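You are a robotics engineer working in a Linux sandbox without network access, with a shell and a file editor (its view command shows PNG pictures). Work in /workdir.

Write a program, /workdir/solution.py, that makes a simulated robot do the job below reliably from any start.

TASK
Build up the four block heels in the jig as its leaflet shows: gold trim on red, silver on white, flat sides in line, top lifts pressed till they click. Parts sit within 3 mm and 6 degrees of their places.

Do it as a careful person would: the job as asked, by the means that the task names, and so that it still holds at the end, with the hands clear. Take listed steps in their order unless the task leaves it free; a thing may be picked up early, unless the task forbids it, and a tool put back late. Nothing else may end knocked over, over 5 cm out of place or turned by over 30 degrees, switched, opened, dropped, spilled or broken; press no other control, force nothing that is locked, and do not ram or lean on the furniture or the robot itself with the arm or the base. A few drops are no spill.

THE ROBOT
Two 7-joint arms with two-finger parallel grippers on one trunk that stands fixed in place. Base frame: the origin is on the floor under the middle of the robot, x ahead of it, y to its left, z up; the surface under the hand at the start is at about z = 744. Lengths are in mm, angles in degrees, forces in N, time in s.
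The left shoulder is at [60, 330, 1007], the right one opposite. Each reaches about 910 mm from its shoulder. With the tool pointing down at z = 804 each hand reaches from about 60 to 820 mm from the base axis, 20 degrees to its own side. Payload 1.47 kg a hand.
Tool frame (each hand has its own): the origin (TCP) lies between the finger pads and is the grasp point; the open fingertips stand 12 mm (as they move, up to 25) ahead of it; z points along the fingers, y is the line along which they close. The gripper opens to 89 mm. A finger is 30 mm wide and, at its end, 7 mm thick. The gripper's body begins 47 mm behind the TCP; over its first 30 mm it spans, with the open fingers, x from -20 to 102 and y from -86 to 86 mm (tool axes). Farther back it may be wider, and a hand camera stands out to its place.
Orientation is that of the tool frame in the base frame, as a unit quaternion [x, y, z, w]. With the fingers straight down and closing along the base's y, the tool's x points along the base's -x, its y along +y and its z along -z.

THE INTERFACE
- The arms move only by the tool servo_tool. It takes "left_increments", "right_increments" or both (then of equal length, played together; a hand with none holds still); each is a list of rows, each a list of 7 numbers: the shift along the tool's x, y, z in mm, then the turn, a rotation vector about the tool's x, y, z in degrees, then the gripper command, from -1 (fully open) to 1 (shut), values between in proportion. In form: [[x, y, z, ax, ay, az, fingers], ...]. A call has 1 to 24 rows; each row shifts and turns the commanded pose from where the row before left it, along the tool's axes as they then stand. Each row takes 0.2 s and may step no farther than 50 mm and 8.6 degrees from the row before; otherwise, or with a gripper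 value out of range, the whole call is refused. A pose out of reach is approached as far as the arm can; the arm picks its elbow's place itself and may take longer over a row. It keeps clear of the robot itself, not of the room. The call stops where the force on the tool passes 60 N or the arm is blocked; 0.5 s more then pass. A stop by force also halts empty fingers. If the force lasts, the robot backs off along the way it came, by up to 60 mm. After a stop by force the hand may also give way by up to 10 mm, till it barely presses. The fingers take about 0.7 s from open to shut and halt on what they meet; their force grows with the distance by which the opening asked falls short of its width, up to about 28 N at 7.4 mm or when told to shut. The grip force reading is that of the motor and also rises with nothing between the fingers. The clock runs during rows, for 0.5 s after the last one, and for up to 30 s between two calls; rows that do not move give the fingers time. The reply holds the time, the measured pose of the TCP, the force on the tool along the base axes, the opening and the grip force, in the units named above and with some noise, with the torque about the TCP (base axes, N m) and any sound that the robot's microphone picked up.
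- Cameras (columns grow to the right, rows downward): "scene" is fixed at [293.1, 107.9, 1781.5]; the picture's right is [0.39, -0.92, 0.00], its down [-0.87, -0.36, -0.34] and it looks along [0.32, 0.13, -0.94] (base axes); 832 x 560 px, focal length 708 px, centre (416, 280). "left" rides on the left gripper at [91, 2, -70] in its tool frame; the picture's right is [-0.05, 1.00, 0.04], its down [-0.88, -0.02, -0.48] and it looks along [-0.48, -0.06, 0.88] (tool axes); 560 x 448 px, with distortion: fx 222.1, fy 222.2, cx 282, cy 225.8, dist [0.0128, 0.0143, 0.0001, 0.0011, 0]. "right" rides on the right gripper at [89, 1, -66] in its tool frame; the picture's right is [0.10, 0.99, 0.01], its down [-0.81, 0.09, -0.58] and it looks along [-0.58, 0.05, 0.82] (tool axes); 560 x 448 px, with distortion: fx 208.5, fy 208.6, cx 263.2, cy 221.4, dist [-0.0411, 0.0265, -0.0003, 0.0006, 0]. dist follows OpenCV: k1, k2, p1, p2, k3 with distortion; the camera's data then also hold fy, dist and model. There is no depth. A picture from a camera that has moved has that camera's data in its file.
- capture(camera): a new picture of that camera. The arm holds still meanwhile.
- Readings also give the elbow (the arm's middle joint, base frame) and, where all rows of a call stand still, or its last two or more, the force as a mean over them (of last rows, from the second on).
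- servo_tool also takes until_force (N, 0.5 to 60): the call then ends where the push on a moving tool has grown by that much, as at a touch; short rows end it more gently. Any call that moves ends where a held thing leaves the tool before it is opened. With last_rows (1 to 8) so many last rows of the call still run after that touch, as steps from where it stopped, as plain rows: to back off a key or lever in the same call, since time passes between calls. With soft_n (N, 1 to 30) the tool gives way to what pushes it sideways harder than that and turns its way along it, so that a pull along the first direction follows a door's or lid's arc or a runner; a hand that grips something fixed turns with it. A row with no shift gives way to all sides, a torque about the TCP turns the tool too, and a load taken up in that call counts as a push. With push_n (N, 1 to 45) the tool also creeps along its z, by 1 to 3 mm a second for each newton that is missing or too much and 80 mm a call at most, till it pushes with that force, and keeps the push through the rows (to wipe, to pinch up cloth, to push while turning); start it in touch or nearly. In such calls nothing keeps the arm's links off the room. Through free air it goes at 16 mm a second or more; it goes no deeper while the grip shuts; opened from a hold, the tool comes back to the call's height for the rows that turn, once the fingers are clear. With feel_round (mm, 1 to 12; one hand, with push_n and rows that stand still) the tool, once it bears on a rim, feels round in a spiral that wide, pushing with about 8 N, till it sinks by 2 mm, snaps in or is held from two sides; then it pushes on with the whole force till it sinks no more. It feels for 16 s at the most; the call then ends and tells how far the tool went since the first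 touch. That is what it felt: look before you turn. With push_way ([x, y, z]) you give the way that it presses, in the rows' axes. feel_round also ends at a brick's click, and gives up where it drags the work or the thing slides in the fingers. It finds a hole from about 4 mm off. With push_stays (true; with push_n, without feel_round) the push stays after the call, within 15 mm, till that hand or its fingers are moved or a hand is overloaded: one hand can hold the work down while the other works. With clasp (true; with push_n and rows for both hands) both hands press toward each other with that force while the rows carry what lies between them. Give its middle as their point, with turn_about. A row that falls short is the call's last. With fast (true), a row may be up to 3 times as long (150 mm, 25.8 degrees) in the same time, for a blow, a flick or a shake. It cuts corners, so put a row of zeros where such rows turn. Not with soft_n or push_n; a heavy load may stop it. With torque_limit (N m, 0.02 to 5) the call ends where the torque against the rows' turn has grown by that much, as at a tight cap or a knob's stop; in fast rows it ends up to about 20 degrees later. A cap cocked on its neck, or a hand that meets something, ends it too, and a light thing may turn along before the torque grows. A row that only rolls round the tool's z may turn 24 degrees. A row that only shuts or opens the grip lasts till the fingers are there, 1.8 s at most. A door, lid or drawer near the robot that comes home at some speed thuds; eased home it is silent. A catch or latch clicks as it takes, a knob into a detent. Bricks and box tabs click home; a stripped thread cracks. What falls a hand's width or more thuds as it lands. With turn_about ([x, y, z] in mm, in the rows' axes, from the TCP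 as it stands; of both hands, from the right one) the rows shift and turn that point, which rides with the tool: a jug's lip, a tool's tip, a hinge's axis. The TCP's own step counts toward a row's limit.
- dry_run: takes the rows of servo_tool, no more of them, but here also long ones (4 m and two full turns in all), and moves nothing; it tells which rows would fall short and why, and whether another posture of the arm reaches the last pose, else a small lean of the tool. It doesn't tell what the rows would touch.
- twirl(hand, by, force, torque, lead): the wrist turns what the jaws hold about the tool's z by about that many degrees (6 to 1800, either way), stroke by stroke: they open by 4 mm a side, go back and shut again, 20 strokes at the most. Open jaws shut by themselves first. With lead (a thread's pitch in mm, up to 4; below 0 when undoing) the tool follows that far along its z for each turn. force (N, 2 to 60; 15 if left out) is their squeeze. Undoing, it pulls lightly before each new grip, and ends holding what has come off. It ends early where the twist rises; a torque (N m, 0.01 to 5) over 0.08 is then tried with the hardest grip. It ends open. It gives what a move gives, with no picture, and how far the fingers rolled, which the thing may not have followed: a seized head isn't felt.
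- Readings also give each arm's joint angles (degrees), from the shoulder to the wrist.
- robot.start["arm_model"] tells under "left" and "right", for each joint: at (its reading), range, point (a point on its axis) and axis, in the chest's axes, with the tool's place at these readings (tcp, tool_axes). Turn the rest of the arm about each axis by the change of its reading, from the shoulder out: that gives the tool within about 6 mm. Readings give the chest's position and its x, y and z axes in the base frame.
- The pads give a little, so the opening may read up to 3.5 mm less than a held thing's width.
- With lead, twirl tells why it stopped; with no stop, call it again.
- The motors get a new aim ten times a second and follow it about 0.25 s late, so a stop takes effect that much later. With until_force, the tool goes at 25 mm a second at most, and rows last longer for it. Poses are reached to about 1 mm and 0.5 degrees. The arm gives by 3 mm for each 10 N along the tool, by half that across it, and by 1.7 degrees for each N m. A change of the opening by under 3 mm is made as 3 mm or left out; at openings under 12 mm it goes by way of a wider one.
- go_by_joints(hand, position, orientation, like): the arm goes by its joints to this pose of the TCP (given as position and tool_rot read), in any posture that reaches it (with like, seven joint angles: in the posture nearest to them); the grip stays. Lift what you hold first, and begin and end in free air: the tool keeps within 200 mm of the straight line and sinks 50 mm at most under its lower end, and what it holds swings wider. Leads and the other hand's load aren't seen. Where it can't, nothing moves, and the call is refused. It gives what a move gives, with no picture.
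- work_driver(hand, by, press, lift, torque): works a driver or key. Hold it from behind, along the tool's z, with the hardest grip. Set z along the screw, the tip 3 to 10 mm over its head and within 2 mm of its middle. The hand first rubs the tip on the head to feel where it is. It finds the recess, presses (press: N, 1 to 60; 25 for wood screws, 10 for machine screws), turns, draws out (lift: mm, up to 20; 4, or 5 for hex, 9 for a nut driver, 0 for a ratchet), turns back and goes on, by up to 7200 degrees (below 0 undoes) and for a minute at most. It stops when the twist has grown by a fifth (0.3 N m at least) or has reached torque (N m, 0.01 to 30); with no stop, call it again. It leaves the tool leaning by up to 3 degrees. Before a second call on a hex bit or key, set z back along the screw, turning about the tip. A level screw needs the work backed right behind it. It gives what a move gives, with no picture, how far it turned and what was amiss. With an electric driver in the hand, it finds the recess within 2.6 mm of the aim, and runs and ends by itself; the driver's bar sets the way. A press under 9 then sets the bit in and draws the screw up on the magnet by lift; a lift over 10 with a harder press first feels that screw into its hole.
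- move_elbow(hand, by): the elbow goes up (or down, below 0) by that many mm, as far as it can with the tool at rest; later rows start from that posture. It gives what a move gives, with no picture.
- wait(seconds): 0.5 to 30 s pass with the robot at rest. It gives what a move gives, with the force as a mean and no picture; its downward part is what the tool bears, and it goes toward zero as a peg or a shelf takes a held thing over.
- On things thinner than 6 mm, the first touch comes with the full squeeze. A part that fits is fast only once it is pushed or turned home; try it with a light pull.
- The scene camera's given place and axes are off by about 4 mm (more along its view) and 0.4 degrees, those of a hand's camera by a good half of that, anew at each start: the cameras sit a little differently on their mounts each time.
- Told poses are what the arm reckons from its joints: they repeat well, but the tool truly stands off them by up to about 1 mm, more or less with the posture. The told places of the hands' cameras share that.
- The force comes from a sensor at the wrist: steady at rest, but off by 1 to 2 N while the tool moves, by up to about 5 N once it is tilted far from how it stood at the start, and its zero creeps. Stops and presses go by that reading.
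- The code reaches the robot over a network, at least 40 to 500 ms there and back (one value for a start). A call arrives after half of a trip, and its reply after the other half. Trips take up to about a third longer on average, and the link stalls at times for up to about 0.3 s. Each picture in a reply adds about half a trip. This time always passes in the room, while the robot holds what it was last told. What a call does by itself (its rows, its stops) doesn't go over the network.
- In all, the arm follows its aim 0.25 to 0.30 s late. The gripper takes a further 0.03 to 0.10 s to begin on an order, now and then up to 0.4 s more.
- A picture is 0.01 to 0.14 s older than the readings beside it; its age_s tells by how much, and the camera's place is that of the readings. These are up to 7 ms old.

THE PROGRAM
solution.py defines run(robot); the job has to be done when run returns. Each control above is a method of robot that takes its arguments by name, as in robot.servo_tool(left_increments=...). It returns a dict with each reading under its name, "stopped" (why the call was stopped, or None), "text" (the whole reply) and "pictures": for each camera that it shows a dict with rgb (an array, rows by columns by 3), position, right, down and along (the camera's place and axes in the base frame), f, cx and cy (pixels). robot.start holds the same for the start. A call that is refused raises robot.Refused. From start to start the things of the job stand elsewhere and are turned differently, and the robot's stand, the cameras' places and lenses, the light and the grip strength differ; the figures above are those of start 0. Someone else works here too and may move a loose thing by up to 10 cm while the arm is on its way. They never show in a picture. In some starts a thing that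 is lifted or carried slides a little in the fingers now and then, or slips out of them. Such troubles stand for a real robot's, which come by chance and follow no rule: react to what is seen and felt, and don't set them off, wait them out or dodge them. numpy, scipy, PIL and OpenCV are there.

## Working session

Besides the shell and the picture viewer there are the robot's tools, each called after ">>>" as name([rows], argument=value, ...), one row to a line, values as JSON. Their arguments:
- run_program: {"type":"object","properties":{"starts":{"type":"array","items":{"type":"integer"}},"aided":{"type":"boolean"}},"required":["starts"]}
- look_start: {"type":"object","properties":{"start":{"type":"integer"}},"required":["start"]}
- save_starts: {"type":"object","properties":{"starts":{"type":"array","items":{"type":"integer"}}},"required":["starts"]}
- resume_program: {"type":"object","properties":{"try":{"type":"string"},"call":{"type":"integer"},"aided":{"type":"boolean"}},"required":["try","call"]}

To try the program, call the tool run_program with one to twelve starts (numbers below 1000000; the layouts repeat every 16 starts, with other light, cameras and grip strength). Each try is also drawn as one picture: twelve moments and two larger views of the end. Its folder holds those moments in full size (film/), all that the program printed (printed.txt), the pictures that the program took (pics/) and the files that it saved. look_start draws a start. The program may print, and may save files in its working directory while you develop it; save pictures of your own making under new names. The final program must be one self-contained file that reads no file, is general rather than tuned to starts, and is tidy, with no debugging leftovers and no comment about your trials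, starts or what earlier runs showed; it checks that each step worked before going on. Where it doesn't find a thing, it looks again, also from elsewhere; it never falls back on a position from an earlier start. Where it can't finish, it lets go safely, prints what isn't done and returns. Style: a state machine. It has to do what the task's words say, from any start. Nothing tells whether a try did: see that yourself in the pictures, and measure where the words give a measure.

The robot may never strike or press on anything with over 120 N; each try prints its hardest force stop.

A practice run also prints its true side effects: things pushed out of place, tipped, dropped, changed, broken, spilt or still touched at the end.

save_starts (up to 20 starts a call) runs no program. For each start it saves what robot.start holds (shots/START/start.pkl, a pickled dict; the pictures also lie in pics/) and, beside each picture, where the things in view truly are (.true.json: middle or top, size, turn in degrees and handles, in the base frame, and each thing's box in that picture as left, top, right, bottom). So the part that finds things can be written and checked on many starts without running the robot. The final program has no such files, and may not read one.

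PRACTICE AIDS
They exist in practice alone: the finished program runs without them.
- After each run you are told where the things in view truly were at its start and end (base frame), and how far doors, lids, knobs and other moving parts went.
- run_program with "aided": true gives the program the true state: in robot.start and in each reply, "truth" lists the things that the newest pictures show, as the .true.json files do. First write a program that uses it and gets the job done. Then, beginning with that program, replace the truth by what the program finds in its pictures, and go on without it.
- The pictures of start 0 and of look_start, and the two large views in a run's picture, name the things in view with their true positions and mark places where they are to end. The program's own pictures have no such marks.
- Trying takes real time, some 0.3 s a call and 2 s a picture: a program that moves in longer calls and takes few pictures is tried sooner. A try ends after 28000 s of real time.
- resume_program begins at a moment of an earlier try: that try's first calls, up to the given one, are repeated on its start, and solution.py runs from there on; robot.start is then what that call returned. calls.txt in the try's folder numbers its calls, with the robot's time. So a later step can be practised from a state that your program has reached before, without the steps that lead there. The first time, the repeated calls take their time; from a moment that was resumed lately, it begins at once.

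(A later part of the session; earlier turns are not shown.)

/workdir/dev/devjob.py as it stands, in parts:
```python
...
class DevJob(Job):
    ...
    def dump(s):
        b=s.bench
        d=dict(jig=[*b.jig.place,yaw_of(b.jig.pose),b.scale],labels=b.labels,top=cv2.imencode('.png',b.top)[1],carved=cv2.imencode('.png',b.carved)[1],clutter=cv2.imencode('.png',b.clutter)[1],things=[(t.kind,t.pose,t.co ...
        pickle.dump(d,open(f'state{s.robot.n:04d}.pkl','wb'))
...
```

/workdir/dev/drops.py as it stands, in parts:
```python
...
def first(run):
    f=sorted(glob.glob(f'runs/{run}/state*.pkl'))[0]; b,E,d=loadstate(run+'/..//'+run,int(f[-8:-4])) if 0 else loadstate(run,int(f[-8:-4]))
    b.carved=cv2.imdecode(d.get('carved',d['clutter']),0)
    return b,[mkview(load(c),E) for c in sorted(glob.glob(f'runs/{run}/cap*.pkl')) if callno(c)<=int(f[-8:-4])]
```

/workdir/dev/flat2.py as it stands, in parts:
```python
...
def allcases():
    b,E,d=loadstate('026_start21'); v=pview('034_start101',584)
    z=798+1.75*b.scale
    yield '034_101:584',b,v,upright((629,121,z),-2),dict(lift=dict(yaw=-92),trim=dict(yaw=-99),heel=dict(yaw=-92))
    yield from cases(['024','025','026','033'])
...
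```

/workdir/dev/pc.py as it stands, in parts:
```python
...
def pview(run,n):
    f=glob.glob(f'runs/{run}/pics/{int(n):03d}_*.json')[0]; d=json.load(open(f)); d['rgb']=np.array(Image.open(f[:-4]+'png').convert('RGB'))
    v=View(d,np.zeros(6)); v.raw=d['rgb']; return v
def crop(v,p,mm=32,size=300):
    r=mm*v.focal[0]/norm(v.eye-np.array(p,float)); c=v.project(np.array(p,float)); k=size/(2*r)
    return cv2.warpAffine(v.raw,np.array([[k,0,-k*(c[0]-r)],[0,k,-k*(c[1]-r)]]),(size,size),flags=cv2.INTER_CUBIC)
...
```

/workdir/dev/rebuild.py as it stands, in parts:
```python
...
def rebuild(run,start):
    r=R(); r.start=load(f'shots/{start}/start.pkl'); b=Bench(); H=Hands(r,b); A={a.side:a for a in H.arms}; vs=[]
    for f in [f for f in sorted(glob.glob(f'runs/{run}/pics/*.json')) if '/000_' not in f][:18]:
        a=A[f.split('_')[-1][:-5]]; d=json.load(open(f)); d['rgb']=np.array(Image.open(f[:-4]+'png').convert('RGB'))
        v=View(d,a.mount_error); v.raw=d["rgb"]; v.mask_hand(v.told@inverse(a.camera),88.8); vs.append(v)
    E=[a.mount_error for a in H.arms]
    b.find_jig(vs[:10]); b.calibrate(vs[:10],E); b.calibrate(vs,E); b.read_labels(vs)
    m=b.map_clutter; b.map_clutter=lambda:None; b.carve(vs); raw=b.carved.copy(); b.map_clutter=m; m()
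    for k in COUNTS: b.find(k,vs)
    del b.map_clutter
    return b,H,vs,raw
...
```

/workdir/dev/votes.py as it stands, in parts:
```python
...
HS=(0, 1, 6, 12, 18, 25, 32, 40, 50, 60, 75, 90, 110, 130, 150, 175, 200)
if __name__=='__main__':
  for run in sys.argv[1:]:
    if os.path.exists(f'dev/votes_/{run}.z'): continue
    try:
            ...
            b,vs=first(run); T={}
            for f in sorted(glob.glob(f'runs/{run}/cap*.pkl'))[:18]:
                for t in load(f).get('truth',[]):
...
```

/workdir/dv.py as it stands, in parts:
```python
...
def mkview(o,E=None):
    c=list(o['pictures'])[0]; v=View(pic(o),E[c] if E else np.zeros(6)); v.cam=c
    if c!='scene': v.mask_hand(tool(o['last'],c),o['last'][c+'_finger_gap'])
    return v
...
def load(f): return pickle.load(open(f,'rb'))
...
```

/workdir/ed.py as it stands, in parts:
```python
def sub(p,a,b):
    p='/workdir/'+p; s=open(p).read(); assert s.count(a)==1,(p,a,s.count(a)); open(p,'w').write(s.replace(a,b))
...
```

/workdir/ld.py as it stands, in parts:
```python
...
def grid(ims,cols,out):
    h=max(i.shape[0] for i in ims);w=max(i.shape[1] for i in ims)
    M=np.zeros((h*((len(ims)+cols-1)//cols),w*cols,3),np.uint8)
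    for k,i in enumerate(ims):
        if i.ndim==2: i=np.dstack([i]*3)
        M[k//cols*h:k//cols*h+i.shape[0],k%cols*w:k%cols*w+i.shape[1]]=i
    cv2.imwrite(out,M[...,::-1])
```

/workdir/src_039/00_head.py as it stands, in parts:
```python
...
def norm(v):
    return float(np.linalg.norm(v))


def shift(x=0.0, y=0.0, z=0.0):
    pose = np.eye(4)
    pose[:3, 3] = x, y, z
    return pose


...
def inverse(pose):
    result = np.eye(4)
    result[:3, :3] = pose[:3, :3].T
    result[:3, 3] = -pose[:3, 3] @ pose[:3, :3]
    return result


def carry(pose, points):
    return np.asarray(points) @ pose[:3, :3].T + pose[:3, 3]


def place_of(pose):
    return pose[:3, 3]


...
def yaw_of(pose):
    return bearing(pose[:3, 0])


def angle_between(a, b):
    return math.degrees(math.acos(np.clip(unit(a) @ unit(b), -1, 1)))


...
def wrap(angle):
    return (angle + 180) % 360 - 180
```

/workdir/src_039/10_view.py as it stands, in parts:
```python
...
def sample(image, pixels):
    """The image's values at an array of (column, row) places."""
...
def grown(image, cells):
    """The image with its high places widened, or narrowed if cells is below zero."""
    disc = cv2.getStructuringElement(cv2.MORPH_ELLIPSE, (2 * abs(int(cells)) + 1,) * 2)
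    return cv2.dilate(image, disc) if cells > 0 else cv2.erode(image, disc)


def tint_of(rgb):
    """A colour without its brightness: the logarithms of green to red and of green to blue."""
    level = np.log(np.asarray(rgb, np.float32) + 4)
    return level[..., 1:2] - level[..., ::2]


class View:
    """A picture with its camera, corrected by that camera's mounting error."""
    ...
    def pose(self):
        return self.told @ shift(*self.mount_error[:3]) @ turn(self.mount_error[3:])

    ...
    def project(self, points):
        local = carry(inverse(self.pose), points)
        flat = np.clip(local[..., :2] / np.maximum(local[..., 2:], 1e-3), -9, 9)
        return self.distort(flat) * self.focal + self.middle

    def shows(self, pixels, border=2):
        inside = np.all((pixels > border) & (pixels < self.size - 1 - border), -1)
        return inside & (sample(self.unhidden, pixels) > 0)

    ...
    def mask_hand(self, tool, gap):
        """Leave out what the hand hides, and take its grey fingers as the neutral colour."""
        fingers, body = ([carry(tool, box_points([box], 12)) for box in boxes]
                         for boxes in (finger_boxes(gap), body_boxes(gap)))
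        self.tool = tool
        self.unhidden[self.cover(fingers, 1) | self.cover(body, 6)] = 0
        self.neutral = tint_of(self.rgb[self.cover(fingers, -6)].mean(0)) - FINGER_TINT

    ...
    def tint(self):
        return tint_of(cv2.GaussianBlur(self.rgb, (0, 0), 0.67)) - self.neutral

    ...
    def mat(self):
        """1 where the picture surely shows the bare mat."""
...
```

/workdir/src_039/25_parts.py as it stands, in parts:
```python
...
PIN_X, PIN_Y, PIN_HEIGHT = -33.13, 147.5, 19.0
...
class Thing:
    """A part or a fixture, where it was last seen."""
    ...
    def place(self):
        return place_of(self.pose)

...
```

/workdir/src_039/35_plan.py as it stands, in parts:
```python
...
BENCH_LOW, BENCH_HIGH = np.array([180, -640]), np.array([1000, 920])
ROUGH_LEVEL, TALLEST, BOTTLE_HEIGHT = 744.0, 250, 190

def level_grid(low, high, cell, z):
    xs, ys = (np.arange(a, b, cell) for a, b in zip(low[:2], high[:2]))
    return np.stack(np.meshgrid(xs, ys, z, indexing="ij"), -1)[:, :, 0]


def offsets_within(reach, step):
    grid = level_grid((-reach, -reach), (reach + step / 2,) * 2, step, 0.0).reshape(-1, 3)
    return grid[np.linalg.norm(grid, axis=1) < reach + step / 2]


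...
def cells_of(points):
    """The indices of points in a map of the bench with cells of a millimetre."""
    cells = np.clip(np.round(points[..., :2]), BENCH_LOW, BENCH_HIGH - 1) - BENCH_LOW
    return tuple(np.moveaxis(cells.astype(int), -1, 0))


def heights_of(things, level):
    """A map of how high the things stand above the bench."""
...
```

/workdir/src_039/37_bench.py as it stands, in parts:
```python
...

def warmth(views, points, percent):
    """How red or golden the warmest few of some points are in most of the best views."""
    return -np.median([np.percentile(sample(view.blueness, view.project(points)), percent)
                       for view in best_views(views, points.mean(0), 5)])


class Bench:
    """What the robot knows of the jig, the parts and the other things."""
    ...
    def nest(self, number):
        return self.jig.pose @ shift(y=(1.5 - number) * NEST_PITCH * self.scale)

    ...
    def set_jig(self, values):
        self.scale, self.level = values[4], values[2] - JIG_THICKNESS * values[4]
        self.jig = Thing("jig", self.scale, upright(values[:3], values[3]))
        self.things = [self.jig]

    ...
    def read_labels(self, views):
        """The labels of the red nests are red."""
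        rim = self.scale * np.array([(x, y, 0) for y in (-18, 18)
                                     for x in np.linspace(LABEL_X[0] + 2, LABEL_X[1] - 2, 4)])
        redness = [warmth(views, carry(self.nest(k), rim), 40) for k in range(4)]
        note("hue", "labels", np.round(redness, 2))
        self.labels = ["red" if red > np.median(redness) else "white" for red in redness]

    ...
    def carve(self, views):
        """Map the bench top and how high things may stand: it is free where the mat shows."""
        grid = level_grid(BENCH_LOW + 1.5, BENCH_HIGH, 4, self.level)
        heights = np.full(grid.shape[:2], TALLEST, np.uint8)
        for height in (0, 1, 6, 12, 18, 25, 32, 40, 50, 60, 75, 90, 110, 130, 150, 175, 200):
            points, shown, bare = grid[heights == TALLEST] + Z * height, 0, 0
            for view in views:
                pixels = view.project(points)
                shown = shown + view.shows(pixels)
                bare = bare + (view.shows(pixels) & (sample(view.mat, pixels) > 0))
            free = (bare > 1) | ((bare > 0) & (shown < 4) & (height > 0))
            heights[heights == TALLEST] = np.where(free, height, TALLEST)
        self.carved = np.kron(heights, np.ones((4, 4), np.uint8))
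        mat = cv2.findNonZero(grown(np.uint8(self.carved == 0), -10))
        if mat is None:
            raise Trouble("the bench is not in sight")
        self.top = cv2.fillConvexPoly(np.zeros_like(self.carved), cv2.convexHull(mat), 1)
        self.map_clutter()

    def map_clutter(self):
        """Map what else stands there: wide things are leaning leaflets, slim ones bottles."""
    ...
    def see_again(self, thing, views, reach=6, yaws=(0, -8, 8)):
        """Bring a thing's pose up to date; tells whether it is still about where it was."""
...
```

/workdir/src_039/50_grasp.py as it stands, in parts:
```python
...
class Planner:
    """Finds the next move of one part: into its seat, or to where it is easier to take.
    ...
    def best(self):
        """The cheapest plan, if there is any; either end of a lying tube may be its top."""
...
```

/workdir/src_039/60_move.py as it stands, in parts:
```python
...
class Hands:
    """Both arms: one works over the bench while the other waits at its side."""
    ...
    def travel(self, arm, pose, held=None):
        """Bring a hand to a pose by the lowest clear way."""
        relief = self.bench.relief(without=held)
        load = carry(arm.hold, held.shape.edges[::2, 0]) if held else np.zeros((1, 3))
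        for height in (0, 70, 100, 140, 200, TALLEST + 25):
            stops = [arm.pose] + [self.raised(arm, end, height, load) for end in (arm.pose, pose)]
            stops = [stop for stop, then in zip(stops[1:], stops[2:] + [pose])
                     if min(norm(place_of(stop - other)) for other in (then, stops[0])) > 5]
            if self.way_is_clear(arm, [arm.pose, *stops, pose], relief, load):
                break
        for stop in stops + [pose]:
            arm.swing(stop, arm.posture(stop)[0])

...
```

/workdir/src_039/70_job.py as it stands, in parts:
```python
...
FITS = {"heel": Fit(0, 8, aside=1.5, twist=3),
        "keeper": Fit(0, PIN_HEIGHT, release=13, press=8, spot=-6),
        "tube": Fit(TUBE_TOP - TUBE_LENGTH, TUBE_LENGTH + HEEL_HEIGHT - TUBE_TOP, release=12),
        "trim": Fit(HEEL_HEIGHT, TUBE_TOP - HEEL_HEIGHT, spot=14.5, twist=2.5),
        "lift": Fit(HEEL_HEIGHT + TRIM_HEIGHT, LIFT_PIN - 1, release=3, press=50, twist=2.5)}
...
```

```bash
cd /workdir && ls dev/votes_ | wc -l; cat > dev/bottles.py <<'EOF'
import zlib
from dev.votes import *
def get(run):
    d=pickle.loads(zlib.decompress(open(f'dev/votes_/{run}.z','rb').read())); b=Bench(); b.set_jig(d['jig']); b.things+=[Thing(k,b.scale,p,c) for k,p,c in d['things']]; return d,b
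RUNS=[f.split('/')[-1][:-2] for f in sorted(glob.glob('dev/votes_/*.z'))]
def views_of(run):
    if glob.glob(f'runs/{run}/cap*.pkl'):
        for f in sorted(glob.glob(f'runs/{run}/cap*.pkl'))[:10]: p=pic(load(f)); v=View(p,np.zeros(6)); v.raw=np.asarray(p['rgb'],np.uint8); yield v
    else:
        for f in [f for f in sorted(glob.glob(f'runs/{run}/pics/*.json')) if '/000_' not in f][:10]: yield pview(run,f.split('/')[-1][:3])
def sheet(items,cols=12,size=104):
    ims=[]
    for run,p,txt in items:
        v=min((v for v in views_of(run) if v.shows(v.project(p[None]),30)[0]),key=lambda v:abs(norm((v.eye-p)[:2])-220),default=None)
        im=crop(v,p,110,size).copy() if v else np.zeros((size,size,3),np.uint8); cv2.putText(im,txt,(1,11),0,.38,(0,0,255)); ims.append(im)
    while len(ims)%cols: ims.append(ims[0]*0)
    cv2.imwrite('v/a.png',np.vstack([np.hstack(ims[i:i+cols]) for i in range(0,len(ims),cols)])[...,::-1])
if __name__=='__main__':
  items=[]
  for run in RUNS:
    d,b=get(run); sh,ba=d['S'].astype(float); grid=level_grid(BENCH_LOW+1.5,BENCH_HIGH,4,b.level)
    ground=ba[0]/np.maximum(sh[0],1); sure=grown(np.uint8((ground>.6)&(ba[0]>1)),-3)
    lab=ndimage.label(sure)[0]; sure=np.uint8((lab>0)&(np.bincount(lab.ravel())[lab]>1500))
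    top=cv2.fillConvexPoly(np.zeros_like(sure),cv2.convexHull(cv2.findNonZero(sure)),1)
    solid=(ba[11:13].sum(0)==0)&(ground<.75)&(top>0)
    lab,n=ndimage.label(grown(grown(np.uint8(solid),-2),2))
    for k in range(1,n+1):
        m=lab==k
        if np.ptp(grid[m],axis=0).max()<110:
            p=grid[m].mean(0); c=d['clutter'][cells_of(p+offsets_within(24,4))]
            items.append((run,p+Z*80,f"{run[9:]} {(c>=170).mean():.1f} g{ground[m].max():.1f}",(c>=170).mean()))
  items.sort(key=lambda i:i[3]); pickle.dump(items,open('dev/bottle_items.pkl','wb'))
  print(len(items)); sheet([i[:3] for i in items])
EOF
timeout 570 python3 -m dev.bottles
```

```text
73
417
```

```bash
cd /workdir && cat > t.py <<'EOF'
from dev.bottles import *
ims=[]
for run in ('039_start125','039_start122','039_start128','039_start131','039_start133','027_start55'):
    d,b=get(run); sh,ba=d['S'].astype(float); ground=ba[0]/np.maximum(sh[0],1)
    solid=(ba[11:13].sum(0)==0)
    im=np.dstack([solid*255.,ground*200,(d['clutter'][::4,::4]>=170)*255.]).astype(np.uint8)[::-1,::-1].copy(); cv2.putText(im,run,(2,200),0,.4,(255,255,255)); ims.append(np.pad(im,((2,2),(2,2),(0,0)),constant_values=255))
cv2.imwrite('v/a.png',np.vstack([np.hstack(ims[i:i+3]) for i in (0,3)])[...,::-1])
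EOF
python3 t.py
```

```text
(no output)
```

View /workdir/v/a.png

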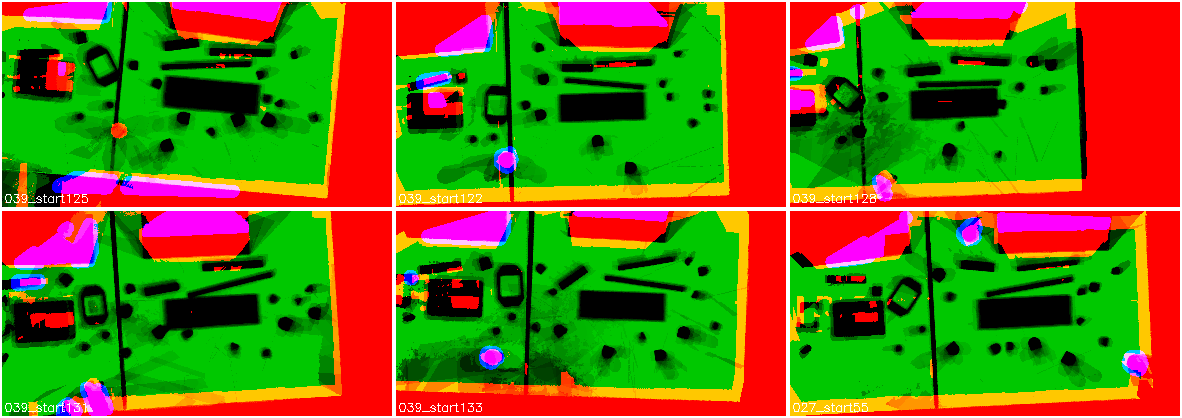

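```bash
cd /workdir && cat > t.py <<'EOF'
from dev.bottles import *
def clutter(d,b,new,key='S'):
    sh,ba=d[key].astype(int); h=np.full(sh.shape[1:],TALLEST,np.uint8)
    for k,H in enumerate(HS): h[(h==TALLEST)&((ba[k]>1)|((ba[k]>0)&(sh[k]<4)&(H>0)))]=H
    solid=grown(grown(np.uint8((ba[0]<.75*sh[0])&(ba[11]+ba[12]==0)),-5),5)>0
    if new: h[solid]=TALLEST
    b.carved=np.kron(h,np.ones((4,4),np.uint8)); b.top=cv2.fillConvexPoly(np.zeros_like(b.carved),cv2.convexHull(cv2.findNonZero(grown(np.uint8(b.carved==0),-10))),1); b.map_clutter(); return b.clutter.astype(int),solid
items=[];both=[];oldonly=[]
for run in RUNS:
    d,b=get(run); o,_=clutter(d,b,0); n,solid=clutter(d,b,1); grid=level_grid(BENCH_LOW,BENCH_HIGH,1,b.level)
    lab,k=ndimage.label(grown(np.uint8(n-o>50),-7))
    for i in range(1,k+1):
        p=grid[lab==i].mean(0); items.append((run,p+Z*80,f'{run[9:]} {p[0]:.0f},{p[1]:.0f}',(lab==i).sum(),p[1]-b.jig.place[1]))
    lab,k=ndimage.label(o==BOTTLE_HEIGHT)
    for i,sl in enumerate(ndimage.find_objects(lab),1):
        g=grid[sl][lab[sl]==i]; p=g.mean(0)
        if 2500<len(g)<13000 and p[0]<600: (both if solid[::,::][tuple(np.array(cells_of(p))//4)] else oldonly).append((run,p+Z*80,f'old {run[9:]} {p[0]:.0f}'))
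items.sort(key=lambda i:-i[3]); print(len(items),len(both),len(oldonly)); print([(i[2],int(i[3]),int(i[4])) for i in items[:60]])
pickle.dump((items,both,oldonly),open('dev/bottle_items.pkl','wb'))
sheet([i[:3] for i in items if i[1][0]<800][:36]+oldonly[:12])
EOF
timeout 570 python3 t.py
```

```text
384 53 6
[('21 282,276', 21468, 257), ('127 289,725', 18689, 724), ('133 292,523', 16424, 504), ('119 242,373', 15655, 390), ('101 292,548', 15349, 529), ('123 209,611', 13276, 247), ('100 233,682', 11580, 669), ('101 293,599', 11423, 581), ('112 239,667', 10312, 401), ('23 871,469', 10107, 487), ('50 246,432', 10036, 306), ('126 973,-57', 9665, -234), ('123 568,879', 9450, 515), ('57 828,484', 8969, 484), ('100 245,424', 8964, 412), ('133 300,231', 8745, 213), ('55 976,195', 8426, 213), ('42 841,586', 8219, 490), ('110 610,829', 8192, 652), ('105 962,-331', 8182, -330), ('36 960,-373', 7588, -385), ('103 854,479', 7510, 497), ('59 551,886', 7356, 521), ('133 300,810', 6838, 792), ('55 955,-418', 6682, -400), ('129 973,-150', 6606, -380), ('118 975,-165', 6543, -195), ('110 843,665', 6454, 488), ('101 285,374', 6307, 356), ('124 492,377', 6243, 324), ('123 255,798', 6178, 434), ('54 980,-176', 6146, -205), ('123 976,508', 6026, 143), ('28 488,377', 6009, 324), ('58 230,411', 5923, 315), ('100 979,-371', 5870, -382), ('114 243,482', 5818, 356), ('130 239,509', 5789, 383), ('125 483,453', 5780, 371), ('16 247,713', 5709, 447), ('23 980,177', 5696, 194), ('131 933,608', 5568, 526), ('132 974,139', 5542, 127), ('53 378,-443', 5478, -461), ('41 982,-326', 5342, -325), ('51 240,272', 5338, 190), ('121 978,-332', 5308, -331), ('113 628,868', 5244, 637), ('116 246,-383', 5222, -395), ('126 357,630', 5211, 452), ('109 337,776', 5126, 695), ('72 824,611', 5090, 509), ('27 980,507', 4986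, 142), ('113 976,99', 4949, -131), ('27 967,57', 4906, -307), ('65 954,43', 4700, -188), ('117 286,427', 4667, 407), ('121 209,298', 4630, 297), ('126 240,408', 4574, 230), ('102 247,-354', 4501, -384)]
```

View /workdir/v/a.png

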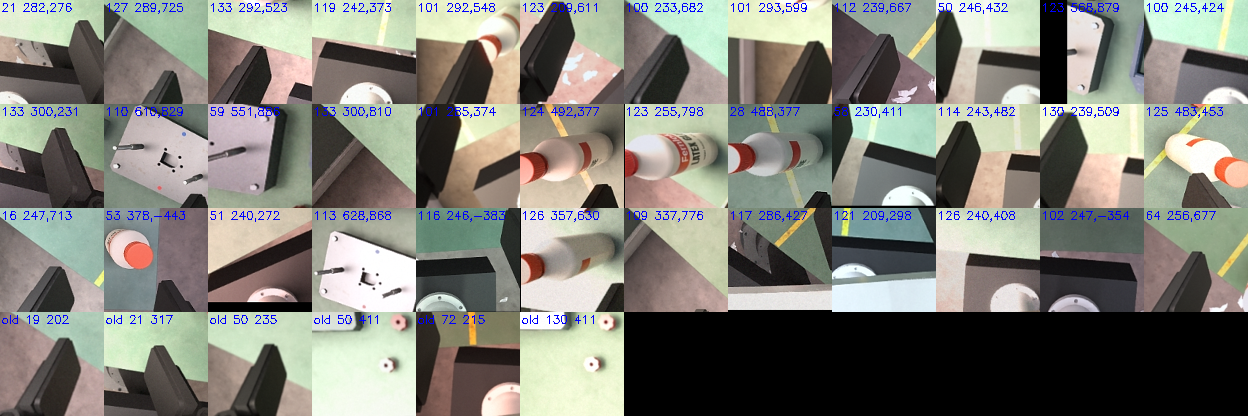

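```bash
cd /workdir; cp t.py dev/bottles2.py; cat > t.py <<'EOF'
from dev.bottles import *
def hull(m): return cv2.convexHull(cv2.findNonZero(m))
ims=[]
for run in ('026_start21','039_start127','039_start133','038_start119','035_start101','039_start123','027_start53','039_start126','039_start130'):
    d,b=get(run); sh,ba=d['S'].astype(float); ground=ba[0]/np.maximum(sh[0],1)
    im=np.dstack([(ba[11:13].sum(0)==0)*200.,ground*200,ground*0]).astype(np.uint8)
    cv2.polylines(im,[hull(grown(np.uint8(ba[0]>1),-3))],True,(60,60,255),1)
    cv2.polylines(im,[hull(grown(np.uint8((ba[0]>1)&(ba[0]>=.75*sh[0])),-4))],True,(255,255,255),1)
    im=im[::-1,::-1].copy(); cv2.putText(im,run[9:],(350,200),0,.4,(255,255,255)); ims.append(np.pad(im,((2,2),(2,2),(0,0)),constant_values=128))
cv2.imwrite('v/a.png',np.vstack([np.hstack(ims[i:i+3]) for i in (0,3,6)])[...,::-1])
EOF
python3 t.py; grep -n "\.top\b" src/*.py
```

```text
src/37_bench.py:35:        self.top = np.ones(BENCH_HIGH - BENCH_LOW, np.uint8)
src/37_bench.py:36:        self.carved = self.clutter = self.top * TALLEST
src/37_bench.py:127:        self.top = cv2.fillConvexPoly(np.zeros_like(self.carved), cv2.convexHull(mat), 1)
src/37_bench.py:133:        heights[(self.top == 0) | (grown(heights_of(self.things, self.level), 5) > 0)] = 0
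src/37_bench.py:156:        return np.maximum(odd - 0.5 * ring(odd, 10)[-2], 0) * self.top[cells_of(grids[0])]
src/37_bench.py:205:        image = blend(views, grid, layer) * self.top[cells_of(grid)]
src/37_bench.py:258:            for at in peaks(marks * (self.top * (taken == 0))[cells_of(grid)], 12, 24, 0.2):
src/50_grasp.py:190:        spots = spots[grown(self.bench.top, -60)[cells_of(spots)] > 0]
```

View /workdir/v/a.png

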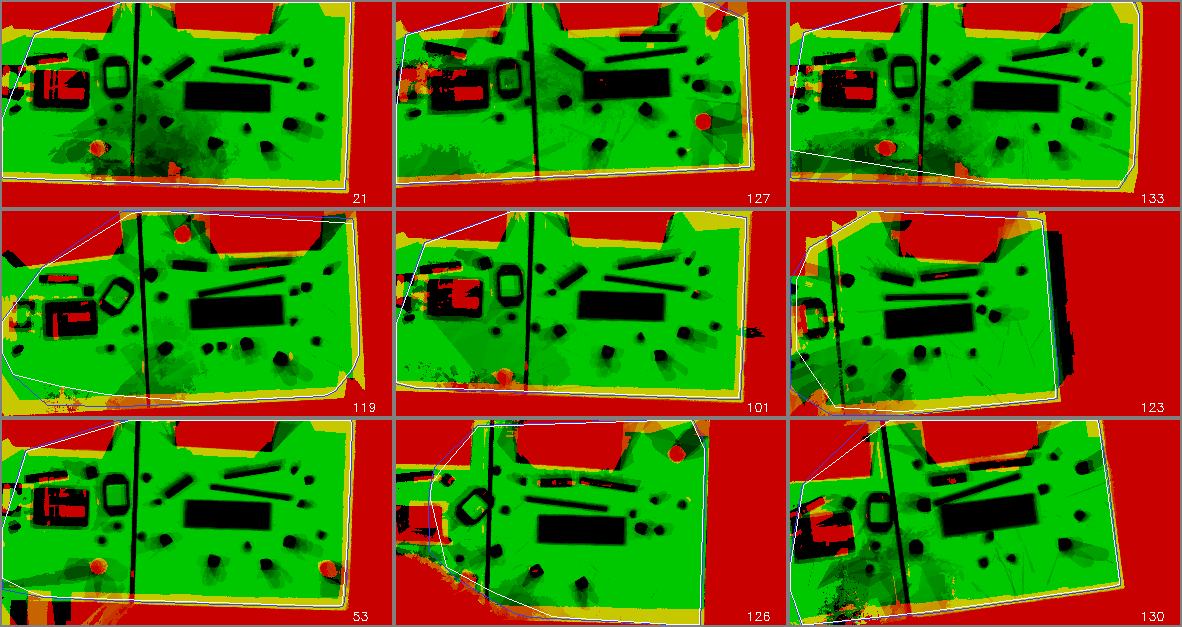

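```bash
cd /workdir; sed -n 23,28p src/10_view.py; grep -n "def blueness" -B1 -A4 src/10_view.py; grep -n "def greenness" -B1 -A4 src/10_view.py; cat > dev/capvotes.py <<'EOF'
from dev.bottles import *
for run in sys.argv[1:]:
    d,b=get(run); grid=level_grid(BENCH_LOW+1.5,BENCH_HIGH,4,b.level); C=np.zeros((2,3)+grid.shape[:2],np.uint8)
    if glob.glob(f'runs/{run}/cap*.pkl'): vs=(mkview(load(f)) for f in sorted(glob.glob(f'runs/{run}/cap*.pkl'))[:18])
    else:
        r=R(); r.start=load(f"shots/{run.split('start')[1]}/start.pkl"); A={a.side:a for a in Hands(r,b).arms}
        def gen():
            for f in [f for f in sorted(glob.glob(f'runs/{run}/pics/*.json')) if '/000_' not in f][:18]:
                v=pview(run,f.split('/')[-1][:3]); v.mask_hand(v.told@inverse(A[f.split('_')[-1][:-5]].camera),88.8); yield v
        vs=gen()
    for v in vs:
        red=np.uint8(tint_of(v.rgb)[...,0]<-.35)
        for k,h in enumerate((150,160,170)):
            px=v.project(grid+Z*h); sh=v.shows(px); C[0,k]+=sh; C[1,k]+=sh&(sample(red,px)>0)
    d['C']=C; open(f'dev/votes_/{run}.z','wb').write(zlib.compress(pickle.dumps(d)))
EOF
ls dev/votes_ | sed 's/\.z$//' | timeout 570 xargs -P2 -n10 python3 -m dev.capvotes; echo done $?
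```

```text
def tint_of(rgb):
    """A colour without its brightness: the logarithms of green to red and of green to blue."""
    level = np.log(np.asarray(rgb, np.float32) + 4)
    return level[..., 1:2] - level[..., ::2]


122-    @property
123:    def blueness(self):
124-        """Blue is above zero here; red, gold and wood are below it."""
125-        return -np.diff(self.tint)[..., 0]
126-
127-    @property
127-    @property
128:    def greenness(self):
129-        return self.tint.sum(2) * (np.abs(self.blueness - 0.05) < 0.24)
130-
131-    @property
132-    def wood(self):
done 0
```

```bash
cd /workdir && cat > t.py <<'EOF'
from dev.bottles import *
items=[]
for run in RUNS:
    d,b=get(run); sh,ba=d['S'].astype(int); cs,cr=d['C'].astype(int); grid=level_grid(BENCH_LOW+1.5,BENCH_HIGH,4,b.level)
    top=cv2.fillConvexPoly(np.zeros(sh.shape[1:],np.uint8),cv2.convexHull(cv2.findNonZero(grown(np.uint8(ba[0]>1),-3))),1)
    solid=(ba[0]<.75*sh[0])&(ba[11]+ba[12]==0)
    caps=solid&(cr[1]>.6*cs[1])&((grown(top,5)>0)|(cr[1]>1))
    lab,n=ndimage.label(grown(np.uint8(caps),-1))
    for k in range(1,n+1):
        m=lab==k; p=grid[m].mean(0)
        items.append((run,p+Z*80,f"{run[9:]} a{m.sum()} v{cr[1][m].max()} {d['clutter'][cells_of(p)]}",m.sum(),d['clutter'][cells_of(p)]))
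old,both,_=pickle.load(open('dev/bottle_items.pkl','rb'))
near=lambda i,L:any(j[0]==i[0] and norm(j[1]-i[1])<45 for j in L)
miss=[i for i in both if not near(i,items)]; new=[i for i in items if not near(i,both)]
print(len(items),'new',len(new),'unconfirmed',len(miss),sorted(int(i[3]) for i in items if near(i,both)))
print([(i[0][9:],*i[1][:2].round().astype(int).tolist()) for i in new])
sheet([i[:3] for i in new]+miss)
EOF
timeout 570 python3 t.py
```

```text
153 new 108 unconfirmed 19 [1, 1, 1, 1, 1, 1, 1, 1, 1, 1, 1, 1, 1, 2, 2, 4, 4, 6, 6, 6, 7, 8, 15, 15, 16, 24, 40, 41, 49, 51, 52, 52, 53, 53, 55, 56, 56, 57, 57, 58, 59, 59, 59, 64, 66]
[('10', 904, 568), ('14', 865, -205), ('19', 312, 554), ('19', 855, -180), ('19', 878, 576), ('19', 926, 98), ('23', 907, 197), ('23', 919, 463), ('23', 960, -189), ('23', 966, -170), ('24', 890, 618), ('47', 964, 510), ('21', 940, 504), ('22', 872, -391), ('22', 890, 510), ('28', 482, 370), ('28', 493, 360), ('28', 968, 512), ('36', 910, 496), ('41', 904, 560), ('41', 926, -86), ('42', 908, 572), ('51', 721, 789), ('51', 856, -172), ('51', 878, 574), ('52', 587, 679), ('52', 910, -142), ('53', 946, 502), ('54', 878, 386), ('55', 906, 198), ('55', 920, 462), ('57', 906, 319), ('57', 900, 450), ('58', 374, 474), ('58', 382, 478), ('58', 906, 568), ('59', 906, 342), ('100', 910, 494), ('100', 914, 490), ('102', 877, 384), ('103', 894, 194), ('103', 916, 460), ('105', 905, 328), ('106', 906, 572), ('108', 966, 518), ('108', 966, 514), ('62', 860, -203), ('65', 845, -48), ('65', 866, -46), ('66', 867, 616), ('67', 855, -181), ('67', 878, 572), ('67', 926, 186), ('67', 930, 182), ('67', 930, 202), ('67', 936, 198), ('72', 656, -354), ('72', 667, 777), ('72', 858, 674), ('72', 888, 620), ('110', 361, 626), ('110', 382, 626), ('110', 861,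 -204), ('110', 898, 638), ('113', 846, -49), ('114', 870, 618), ('115', 314, 562), ('115', 882, 574), ('115', 938, 182), ('115', 938, 202), ('115', 942, 178), ('115', 942, 198), ('117', 936, 508), ('118', 881, 384), ('118', 906, 78), ('119', 911, 194), ('119', 920, 460), ('119', 926, 454), ('121', 719, -440), ('121', 909, 330), ('121', 894, 458), ('122', 903, 567), ('122', 910, 562), ('123', 263, 793), ('123', 890, 242), ('124', 495, 374), ('124', 932, 650), ('124', 968, 512), ('126', 364, 642), ('126', 367, 622), ('126', 378, 638), ('126', 864, -205), ('126', 898, 640), ('126', 910, 170), ('126', 932, 294), ('126', 938, 314), ('127', 960, 510), ('128', 288, 511), ('128', 302, 541), ('129', 848, -49), ('129', 904, 710), ('129', 922, 402), ('131', 314, 558), ('131', 930, 210), ('131', 936, 231), ('132', 912, 492), ('133', 944, 506), ('133', 950, 594)]
```

```bash
cd /workdir && cat > t.py <<'EOF'
from dev.bottles import *
items=[]
for run in RUNS:
    d,b=get(run); sh,ba=d['S'].astype(int); cs,cr=d['C'].astype(int); grid=level_grid(BENCH_LOW+1.5,BENCH_HIGH,4,b.level)
    top=cv2.fillConvexPoly(np.zeros(sh.shape[1:],np.uint8),cv2.convexHull(cv2.findNonZero(grown(np.uint8(ba[0]>1),-3))),1)
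    solid=(ba[0]<.75*sh[0])&(ba[11]+ba[12]==0)&(top>0)&(heights_of(b.things,b.level)[::4,::4]==0)
    lab,n=ndimage.label(grown(np.uint8(solid),-5))
    for k in range(1,n+1):
        m=lab==k; p=grid[m].mean(0); rel=carry(inverse(b.jig.pose),p)
        if p[0]<800 and not (rel[1]>490 and rel[0]>-90):
            items.append((run,p+Z*80,f"{run[9:]} {cr[1][m].max()}/{cs[1][m].min()}-{cs[1][m].max()} {d['clutter'][cells_of(p)]}",m.sum(),d['clutter'][cells_of(p)]))
items.sort(key=lambda i:i[4]); print(len(items)); pickle.dump(items,open('dev/bottle_items2.pkl','wb'))
sheet([i[:3] for i in items],13,96)
EOF
timeout 570 python3 t.py
```

```text
91
```

View /workdir/v/a.png

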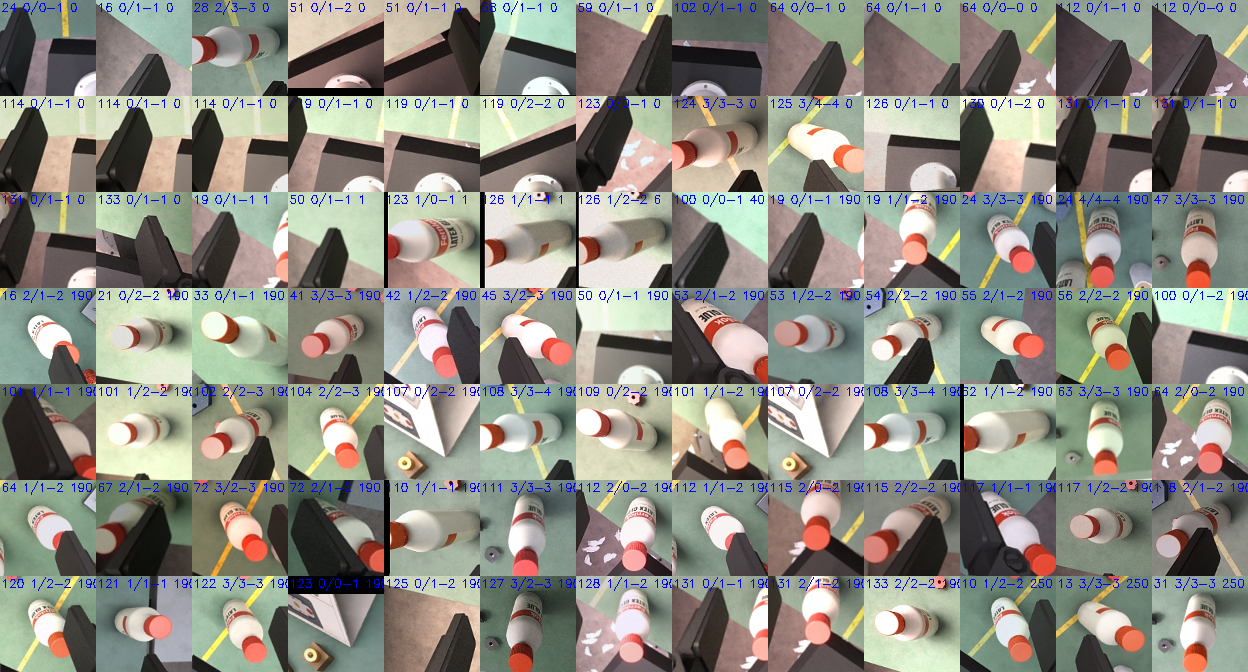

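```bash
cd /workdir && grep -n "def tint(" -B1 -A3 src/10_view.py; grep -n "def blend" -A22 src/35_plan.py; python3 - <<'EOF'
from ed import *
sub('src/37_bench.py','''def warmth(views, points, percent):''','''def red(view):
    return np.uint8(view.tint[..., 0] < -0.35)


def votes(views, points, layer=lambda view: view.mat):
    """In how many views each point lies on a layer, and how many views show it at all."""
    hits = shown = 0
    for view in views:
        pixels = view.project(points)
        shown = shown + view.shows(pixels)
        hits = hits + (view.shows(pixels) & (sample(layer(view), pixels) > 0))
    return hits, shown


def bottles(views, grid):
    """The cells where no mat shows under a red cap; a bottle's foot may look like the mat."""
    bare, shown = votes(views, grid)
    solid = bare < 0.75 * shown
    for height in (90, 110):
        solid &= votes(views, grid + Z * height)[0] == 0
    caps = votes(views, grid + Z * CAP_HEIGHT, red)[0] > 0
    return grown(grown(np.uint8(solid), -5) & grown(np.uint8(caps), 3), 5) > 0


def warmth(views, points, percent):''')
sub('src/37_bench.py','''            points, shown, bare = grid[heights == TALLEST] + Z * height, 0, 0
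            for view in views:
                pixels = view.project(points)
                shown = shown + view.shows(pixels)
                bare = bare + (view.shows(pixels) & (sample(view.mat, pixels) > 0))
''','''            bare, shown = votes(views, grid[heights == TALLEST] + Z * height)
''')
sub('src/37_bench.py','''        self.carved = np.kron(heights''','''        heights[bottles(views, grid)] = TALLEST
        self.carved = np.kron(heights''')
sub('src/37_bench.py','''["red" if red > np.median(redness) else "white" for red in redness]''','''["red" if hue > np.median(redness) else "white" for hue in redness]''')
sub('src/35_plan.py','ROUGH_LEVEL, TALLEST, BOTTLE_HEIGHT = 744.0, 250, 190','ROUGH_LEVEL, TALLEST, BOTTLE_HEIGHT, CAP_HEIGHT = 744.0, 250, 190, 155')
sub('src/60_move.py','''        """Bring a hand to a pose by the lowest clear way."""
''','''        """Bring a hand to a pose by the lowest clear way; from or to a high place, stay high."""
''')
sub('src/60_move.py','''        for height in (0, 70, 100, 140, 200, TALLEST + 25):
''','''        high = max(arm.pose[2, 3], pose[2, 3]) > self.bench.level + TALLEST + 50
        for height in [0, 70, 100, 140] * (not high) + [BOTTLE_HEIGHT + 15, TALLEST + 25]:
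''')
EOF
grep -n "\bred\b" src/*.py | grep -v '"red"\|"""' | cut -c1-160
cat > t.py <<'EOF'
from dev.bottles import *
def clutter(d,b,new):
    sh,ba=d['S'].astype(int); cs,cr=d['C'].astype(int); h=np.full(sh.shape[1:],TALLEST,np.uint8)
    for k,H in enumerate(HS): h[(h==TALLEST)&((ba[k]>1)|((ba[k]>0)&(sh[k]<4)&(H>0)))]=H
    solid=grown(grown(np.uint8((ba[0]<.75*sh[0])&(ba[11]+ba[12]==0)),-5)&grown(np.uint8(cr[0]+cr[1]>0),3),5)>0
    if new: h[solid]=TALLEST
    b.carved=np.kron(h,np.ones((4,4),np.uint8)); b.top=cv2.fillConvexPoly(np.zeros_like(b.carved),cv2.convexHull(cv2.findNonZero(grown(np.uint8(b.carved==0),-10))),1); b.map_clutter(); return b.clutter.astype(int),solid
out=[];unconf=[]; L=pickle.load(open('dev/bottle_items2.pkl','rb'))
for run in RUNS:
    d,b=get(run); o,_=clutter(d,b,0); n,solid=clutter(d,b,1); grid=level_grid(BENCH_LOW,BENCH_HIGH,1,b.level)
    lab,k=ndimage.label(grown(np.uint8(n-o>30),-4))
    for i,sl in enumerate(ndimage.find_objects(lab),1):
        g=grid[sl][lab[sl]==i]; p=g.mean(0); dist=min(np.linalg.norm((g[::5]-t.place)[:,:2],axis=1).min() for t in b.things)
        if len(g)>150 and (dist<170 or p[0]<600): out.append(f'{run[9:]} ({p[0]:.0f},{p[1]:.0f}) a{len(g)} d{dist:.0f}')
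    unconf+=[i[2] for i in L if i[0]==run and i[4]>=190 and not solid[tuple(np.array(cells_of(i[1]))//4)]]
print('; '.join(out)); print(unconf)
EOF
timeout 570 python3 t.py
```

```text
118-    @property
119:    def tint(self):
120-        return tint_of(cv2.GaussianBlur(self.rgb, (0, 0), 0.67)) - self.neutral
121-
122-    @property
31:def blend(views, grid, layer, sieve=np.asarray):
32-    """A picture layer laid over a grid and sieved: the median of each cell's three best views."""
33-    ranks = np.full((3,) + grid.shape[:2], np.inf, np.float32)
34-    values = np.zeros_like(ranks)
35-    for view in views:
36-        rank = coarseness(view, grid)
37-        value = sieve(sample(np.float32(layer(view)), view.project(grid)))
38-        for kept_rank, kept_value in zip(ranks, values):
39-            better = rank < kept_rank
40-            kept_rank[better], rank[better] = rank[better], kept_rank[better]
41-            kept_value[better], value[better] = value[better], kept_value[better]
42-    return np.median(np.where(np.isfinite(ranks), values, values[0]), 0)
43-
44-
45-def ring(image, radius):
46-    """Twelve values from a ring round each cell, the lowest first."""
47-    steps = np.round(circle(radius, 0, corners=12)[:, :2]).astype(int)
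48-    return np.sort([np.roll(image, step, (0, 1)) for step in steps], 0)
49-
50-
51-def holes(shade):
52-    """How much each cell of 2 mm looks like the hole in a heel or a trim plate."""
53-    shade = cv2.blur(shade, (3, 3))
src/37_bench.py:23:def red(view):
src/37_bench.py:43:    caps = votes(views, grid + Z * CAP_HEIGHT, red)[0] > 0
src/37_bench.py:380:        Its flat side mirrors the keeper, so that it is less red than the heel under its edge.
10 (394,475) a2033 d184; 13 (932,176) a8016 d39; 18 (901,150) a4572 d42; 19 (271,511) a1679 d163; 21 (394,505) a714 d174; 28 (488,377) a6876 d132; 41 (582,658) a783 d336; 41 (917,-269) a196 d155; 50 (898,180) a2449 d70; 50 (905,122) a5048 d39; 53 (408,-415) a1904 d95; 53 (404,495) a152 d177; 53 (443,518) a180 d176; 55 (426,-510) a544 d160; 57 (588,597) a400 d283; 59 (762,827) a4189 d109; 101 (414,508) a2064 d168; 101 (852,708) a1338 d110; 105 (584,654) a1098 d326; 105 (585,595) a666 d278; 107 (762,818) a2991 d108; 108 (896,43) a4259 d83; 109 (468,561) a2534 d273; 109 (928,164) a3880 d40; 101 (299,457) a4223 d191; 107 (763,818) a3035 d109; 108 (896,43) a4079 d83; 64 (232,560) a1300 d215; 66 (564,735) a926 d298; 66 (900,155) a3502 d48; 66 (909,84) a820 d40; 67 (288,521) a2185 d154; 110 (375,627) a2773 d123; 110 (859,664) a5144 d107; 112 (236,599) a2643 d209; 112 (307,511) a1409 d170; 112 (471,509) a193 d118; 113 (831,-91) a251 d110; 114 (900,160) a4402 d49; 115 (293,519) a1045 d161; 117 (403,-420) a1803 d103; 117 (405,517) a3084 d164; 118 (429,371) a3240 d104; 121 (585,656) a927 d330; 121 (588,599) a454 d285; 121 (682,-483) a1310 d149; 123 (248,801) a8600 d124; 123 (762,816) a2758 d110; 124 (281,422) a3757 d209; 124 (492,377) a7123 d133; 125 (483,453) a6624 d151; 125 (932,184) a6054 d42; 126 (353,631) a6820 d125; 128 (290,522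) a1115 d186; 130 (901,158) a8296 d39; 131 (320,558) a538 d163; 132 (860,-34) a6330 d56
['19 0/1-1 190', '33 0/1-1 190', '50 0/1-1 190', '100 0/1-2 190', '125 0/1-2 190', '131 0/1-1 190']
```

```bash
cd /workdir && cat > dev/bottles3.py <<'EOF'
from dev.bottles import *
def seat(b,kind,n): return b.jig.pose@shift(PIN_X*b.scale) if kind=='keeper' else b.nest(n)@shift(z=FITS[kind].seat*b.scale)
for run in sys.argv[1:]:
    d,b=get(run); r=R()
    if glob.glob(f'runs/{run}/cap*.pkl'): r.start=load(f'runs/{run}/start.pkl'); vs=first(run)[1]; A=Hands(r,b).arms
    else:
        r.start=load(f"shots/{run.split('start')[1]}/start.pkl"); A=Hands(r,b).arms; vs=[]
        for f in [f for f in sorted(glob.glob(f'runs/{run}/pics/*.json')) if '/000_' not in f][:18]:
            v=pview(run,f.split('/')[-1][:3]); v.mask_hand(v.told@inverse(A['right' in f].camera),88.8); vs.append(v)
    t0=time.time(); b.carve(vs); t0=time.time()-t0; n,o=b.clutter,d['clutter']; g=level_grid(BENCH_LOW,BENCH_HIGH,1,0)[grown(np.uint8(n.astype(int)-o>30),-4)>0][::7]; out=''
    for t in b.things:
        if t.kind in FITS and len(g) and np.linalg.norm((g-t.place)[:,:2],axis=1).min()<165:
            c=[]
            for b.clutter in (o,n):
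                p=Planner(b,A,t,seat(b,t.kind,0 if t.place[1]>b.jig.place[1] else 3),[]).best(); c.append(round(p.cost,1) if p else None)
            if c[0]!=c[1] and (None in c or abs(c[0]-c[1])>.3): out+=f' {t.kind}{t.place[:2].round()} {c[0]}>{c[1]}'
    print(run[9:],f'{t0:.1f}s added',len(g)*7,out,flush=True)
EOF
echo 026_start28 039_start123 039_start124 039_start125 039_start126 039_start130 039_start132 039_start133 038_start114 038_start117 038_start118 038_start110 027_start53 034_start108 038_start113 038_start121 039_start127 034_start107 | timeout 575 xargs -P2 -n9 python3 -m dev.bottles3
```

```text
117 3.8s added 4305  trim[ 539. -347.] 1.8>2.1
28 3.8s added 7252 
123 3.7s added 10822 
124 3.3s added 7511 
118 3.7s added 8659 
125 3.3s added 9856 
110 3.4s added 7966 
126 3.9s added 7189 
53 3.4s added 13307 
130 3.3s added 7294  lift[817. 108.] 6.3>8.2
108 3.1s added 8750 
113 3.2s added 280 
121 2.9s added 2569  lift[ 753. -315.] 13.6>15.7
127 3.0s added 182 
132 3.1s added 5950 
107 4.2s added 2779  heel[726. 687.] 3.5>3.9
133 3.8s added 490 
114 3.1s added 4326 
```

```bash
cd /workdir; cat > dev/heelpics.py <<'EOF'
from dev.bottles import *
for run in sys.argv[1:]:
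  d,b=get(run); b.things=[b.jig]; r=R(); r.start=load(f"shots/{run.split('start')[1]}/start.pkl"); A=Hands(r,b).arms; out={k:[] for k in range(4)}
  for f in sorted(glob.glob(f'runs/{run}/pics/*.json')):
    n=int(f.split('/')[-1][:3]); j=json.load(open(f)); v=None
    for k in (2,3):
        p=place_of(b.nest(k))+Z*48
        if n<60 or norm(p-j['position'])>215 or angle_between(p-j['position'],j['along'])>42: continue
        if v is None: v=pview(run,n); v.mask_hand(v.told@inverse(A['right' in f].camera),25)
        got=[]; dv.note=lambda *a: got.append(a)
        h=Thing('heel',b.scale,b.nest(k)); b.see_again(h,[v],5)
        if got[0][3]>.66: out[k].append(f"{n}:{wrap(yaw_of(got[0][2])-yaw_of(b.jig.pose)):.1f}")
  for k in (2,3): print(run[9:],'heel',k+1,' '.join(out[k]))
EOF
timeout 570 python3 -m dev.heelpics 039_start130 039_start129 039_start125 039_start131; python3 - <<'EOF'
import glob,json,numpy as np
for f in sorted(glob.glob('/workdir/runs/039_start130/pics/*.json')):
    n=int(f.split('/')[-1][:3]); j=json.load(open(f)); p=np.array(j['position']); a=np.array(j['along']); q=p+a*(790-p[2])/a[2]
    if n>190 and 560<q[0]<730 and -60<q[1]<130: print(f.split('/')[-1][:5],q[:2].round().astype(int),end='; ')
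EOF
```

```text
130 heel 3 163:-0.0 247:-0.1 321:1.7 331:2.2 346:-8.3 353:-2.5 395:1.4 406:1.3 425:0.3
130 heel 4 212:-1.0 219:-2.5 321:0.1 346:0.1 353:0.4 425:-2.1 440:-0.9
129 heel 3 143:-0.6 158:-0.7 169:-0.9 174:-0.8 186:-0.7 205:-0.6 212:-0.6 222:-0.5 262:0.2 274:-0.2 276:-0.2 278:0.1 293:-0.9 303:-0.6 318:0.1 327:-0.1 362:0.1 369:-0.1 384:-0.1
129 heel 4 169:-3.5 172:-4.2 174:-4.0 186:-0.6 293:0.4 303:0.5 318:-1.0 327:-0.7 384:0.2 393:-0.1 407:-0.4
125 heel 3 146:1.1 173:0.6 210:0.7 284:1.4 291:1.3 306:8.3 319:3.4 334:3.4 341:3.3 378:3.4 385:2.9
125 heel 4 173:0.1 306:0.4 319:0.4 334:4.4 341:0.6 394:7.8 411:5.8
131 heel 3 199:-0.1 206:1.6 215:-4.6 291:3.1 298:2.1 313:-2.4 327:-3.9 329:-2.1 331:1.1 346:1.5 353:0.3 388:5.4 395:2.8 412:-0.8 530:2.0 537:1.8
131 heel 4 199:-0.4 206:0.2 327:4.2 331:1.8 346:3.9 353:1.8 412:0.4 429:0.8 445:0.4
204_r [651 -17]; 212_r [651 -17]; 219_r [645  17]; 239_l [592  97]; 247_l [591 100]; 257_l [585  95]; 321_l [638  85]; 331_l [637  86]; 346_l [654   3]; 353_l [653   4]; 425_l [618  84]; 440_l [623  87]; 452_l [620  86]; 467_l [652  10]; 479_l [654  12]; 615_r [646  95]; 622_r [648  95]; 625_r [687  93]; 645_l [628  90]; 648_l [635 101]; 650_l [624  77]; 667_r [649  95]; 669_r [624 100]; 671_r [630  76]; 673_r [688  93]; 694_l [626  90]; 735_r [643  16]; 742_r [646  15]; 745_r [698  17]; 758_r [651  16]; 761_r [698  16]; 773_r [651  16]; 776_r [698  17]; 788_r [645  16]; 792_r [698  17]; 810_r [635  12]; 
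```

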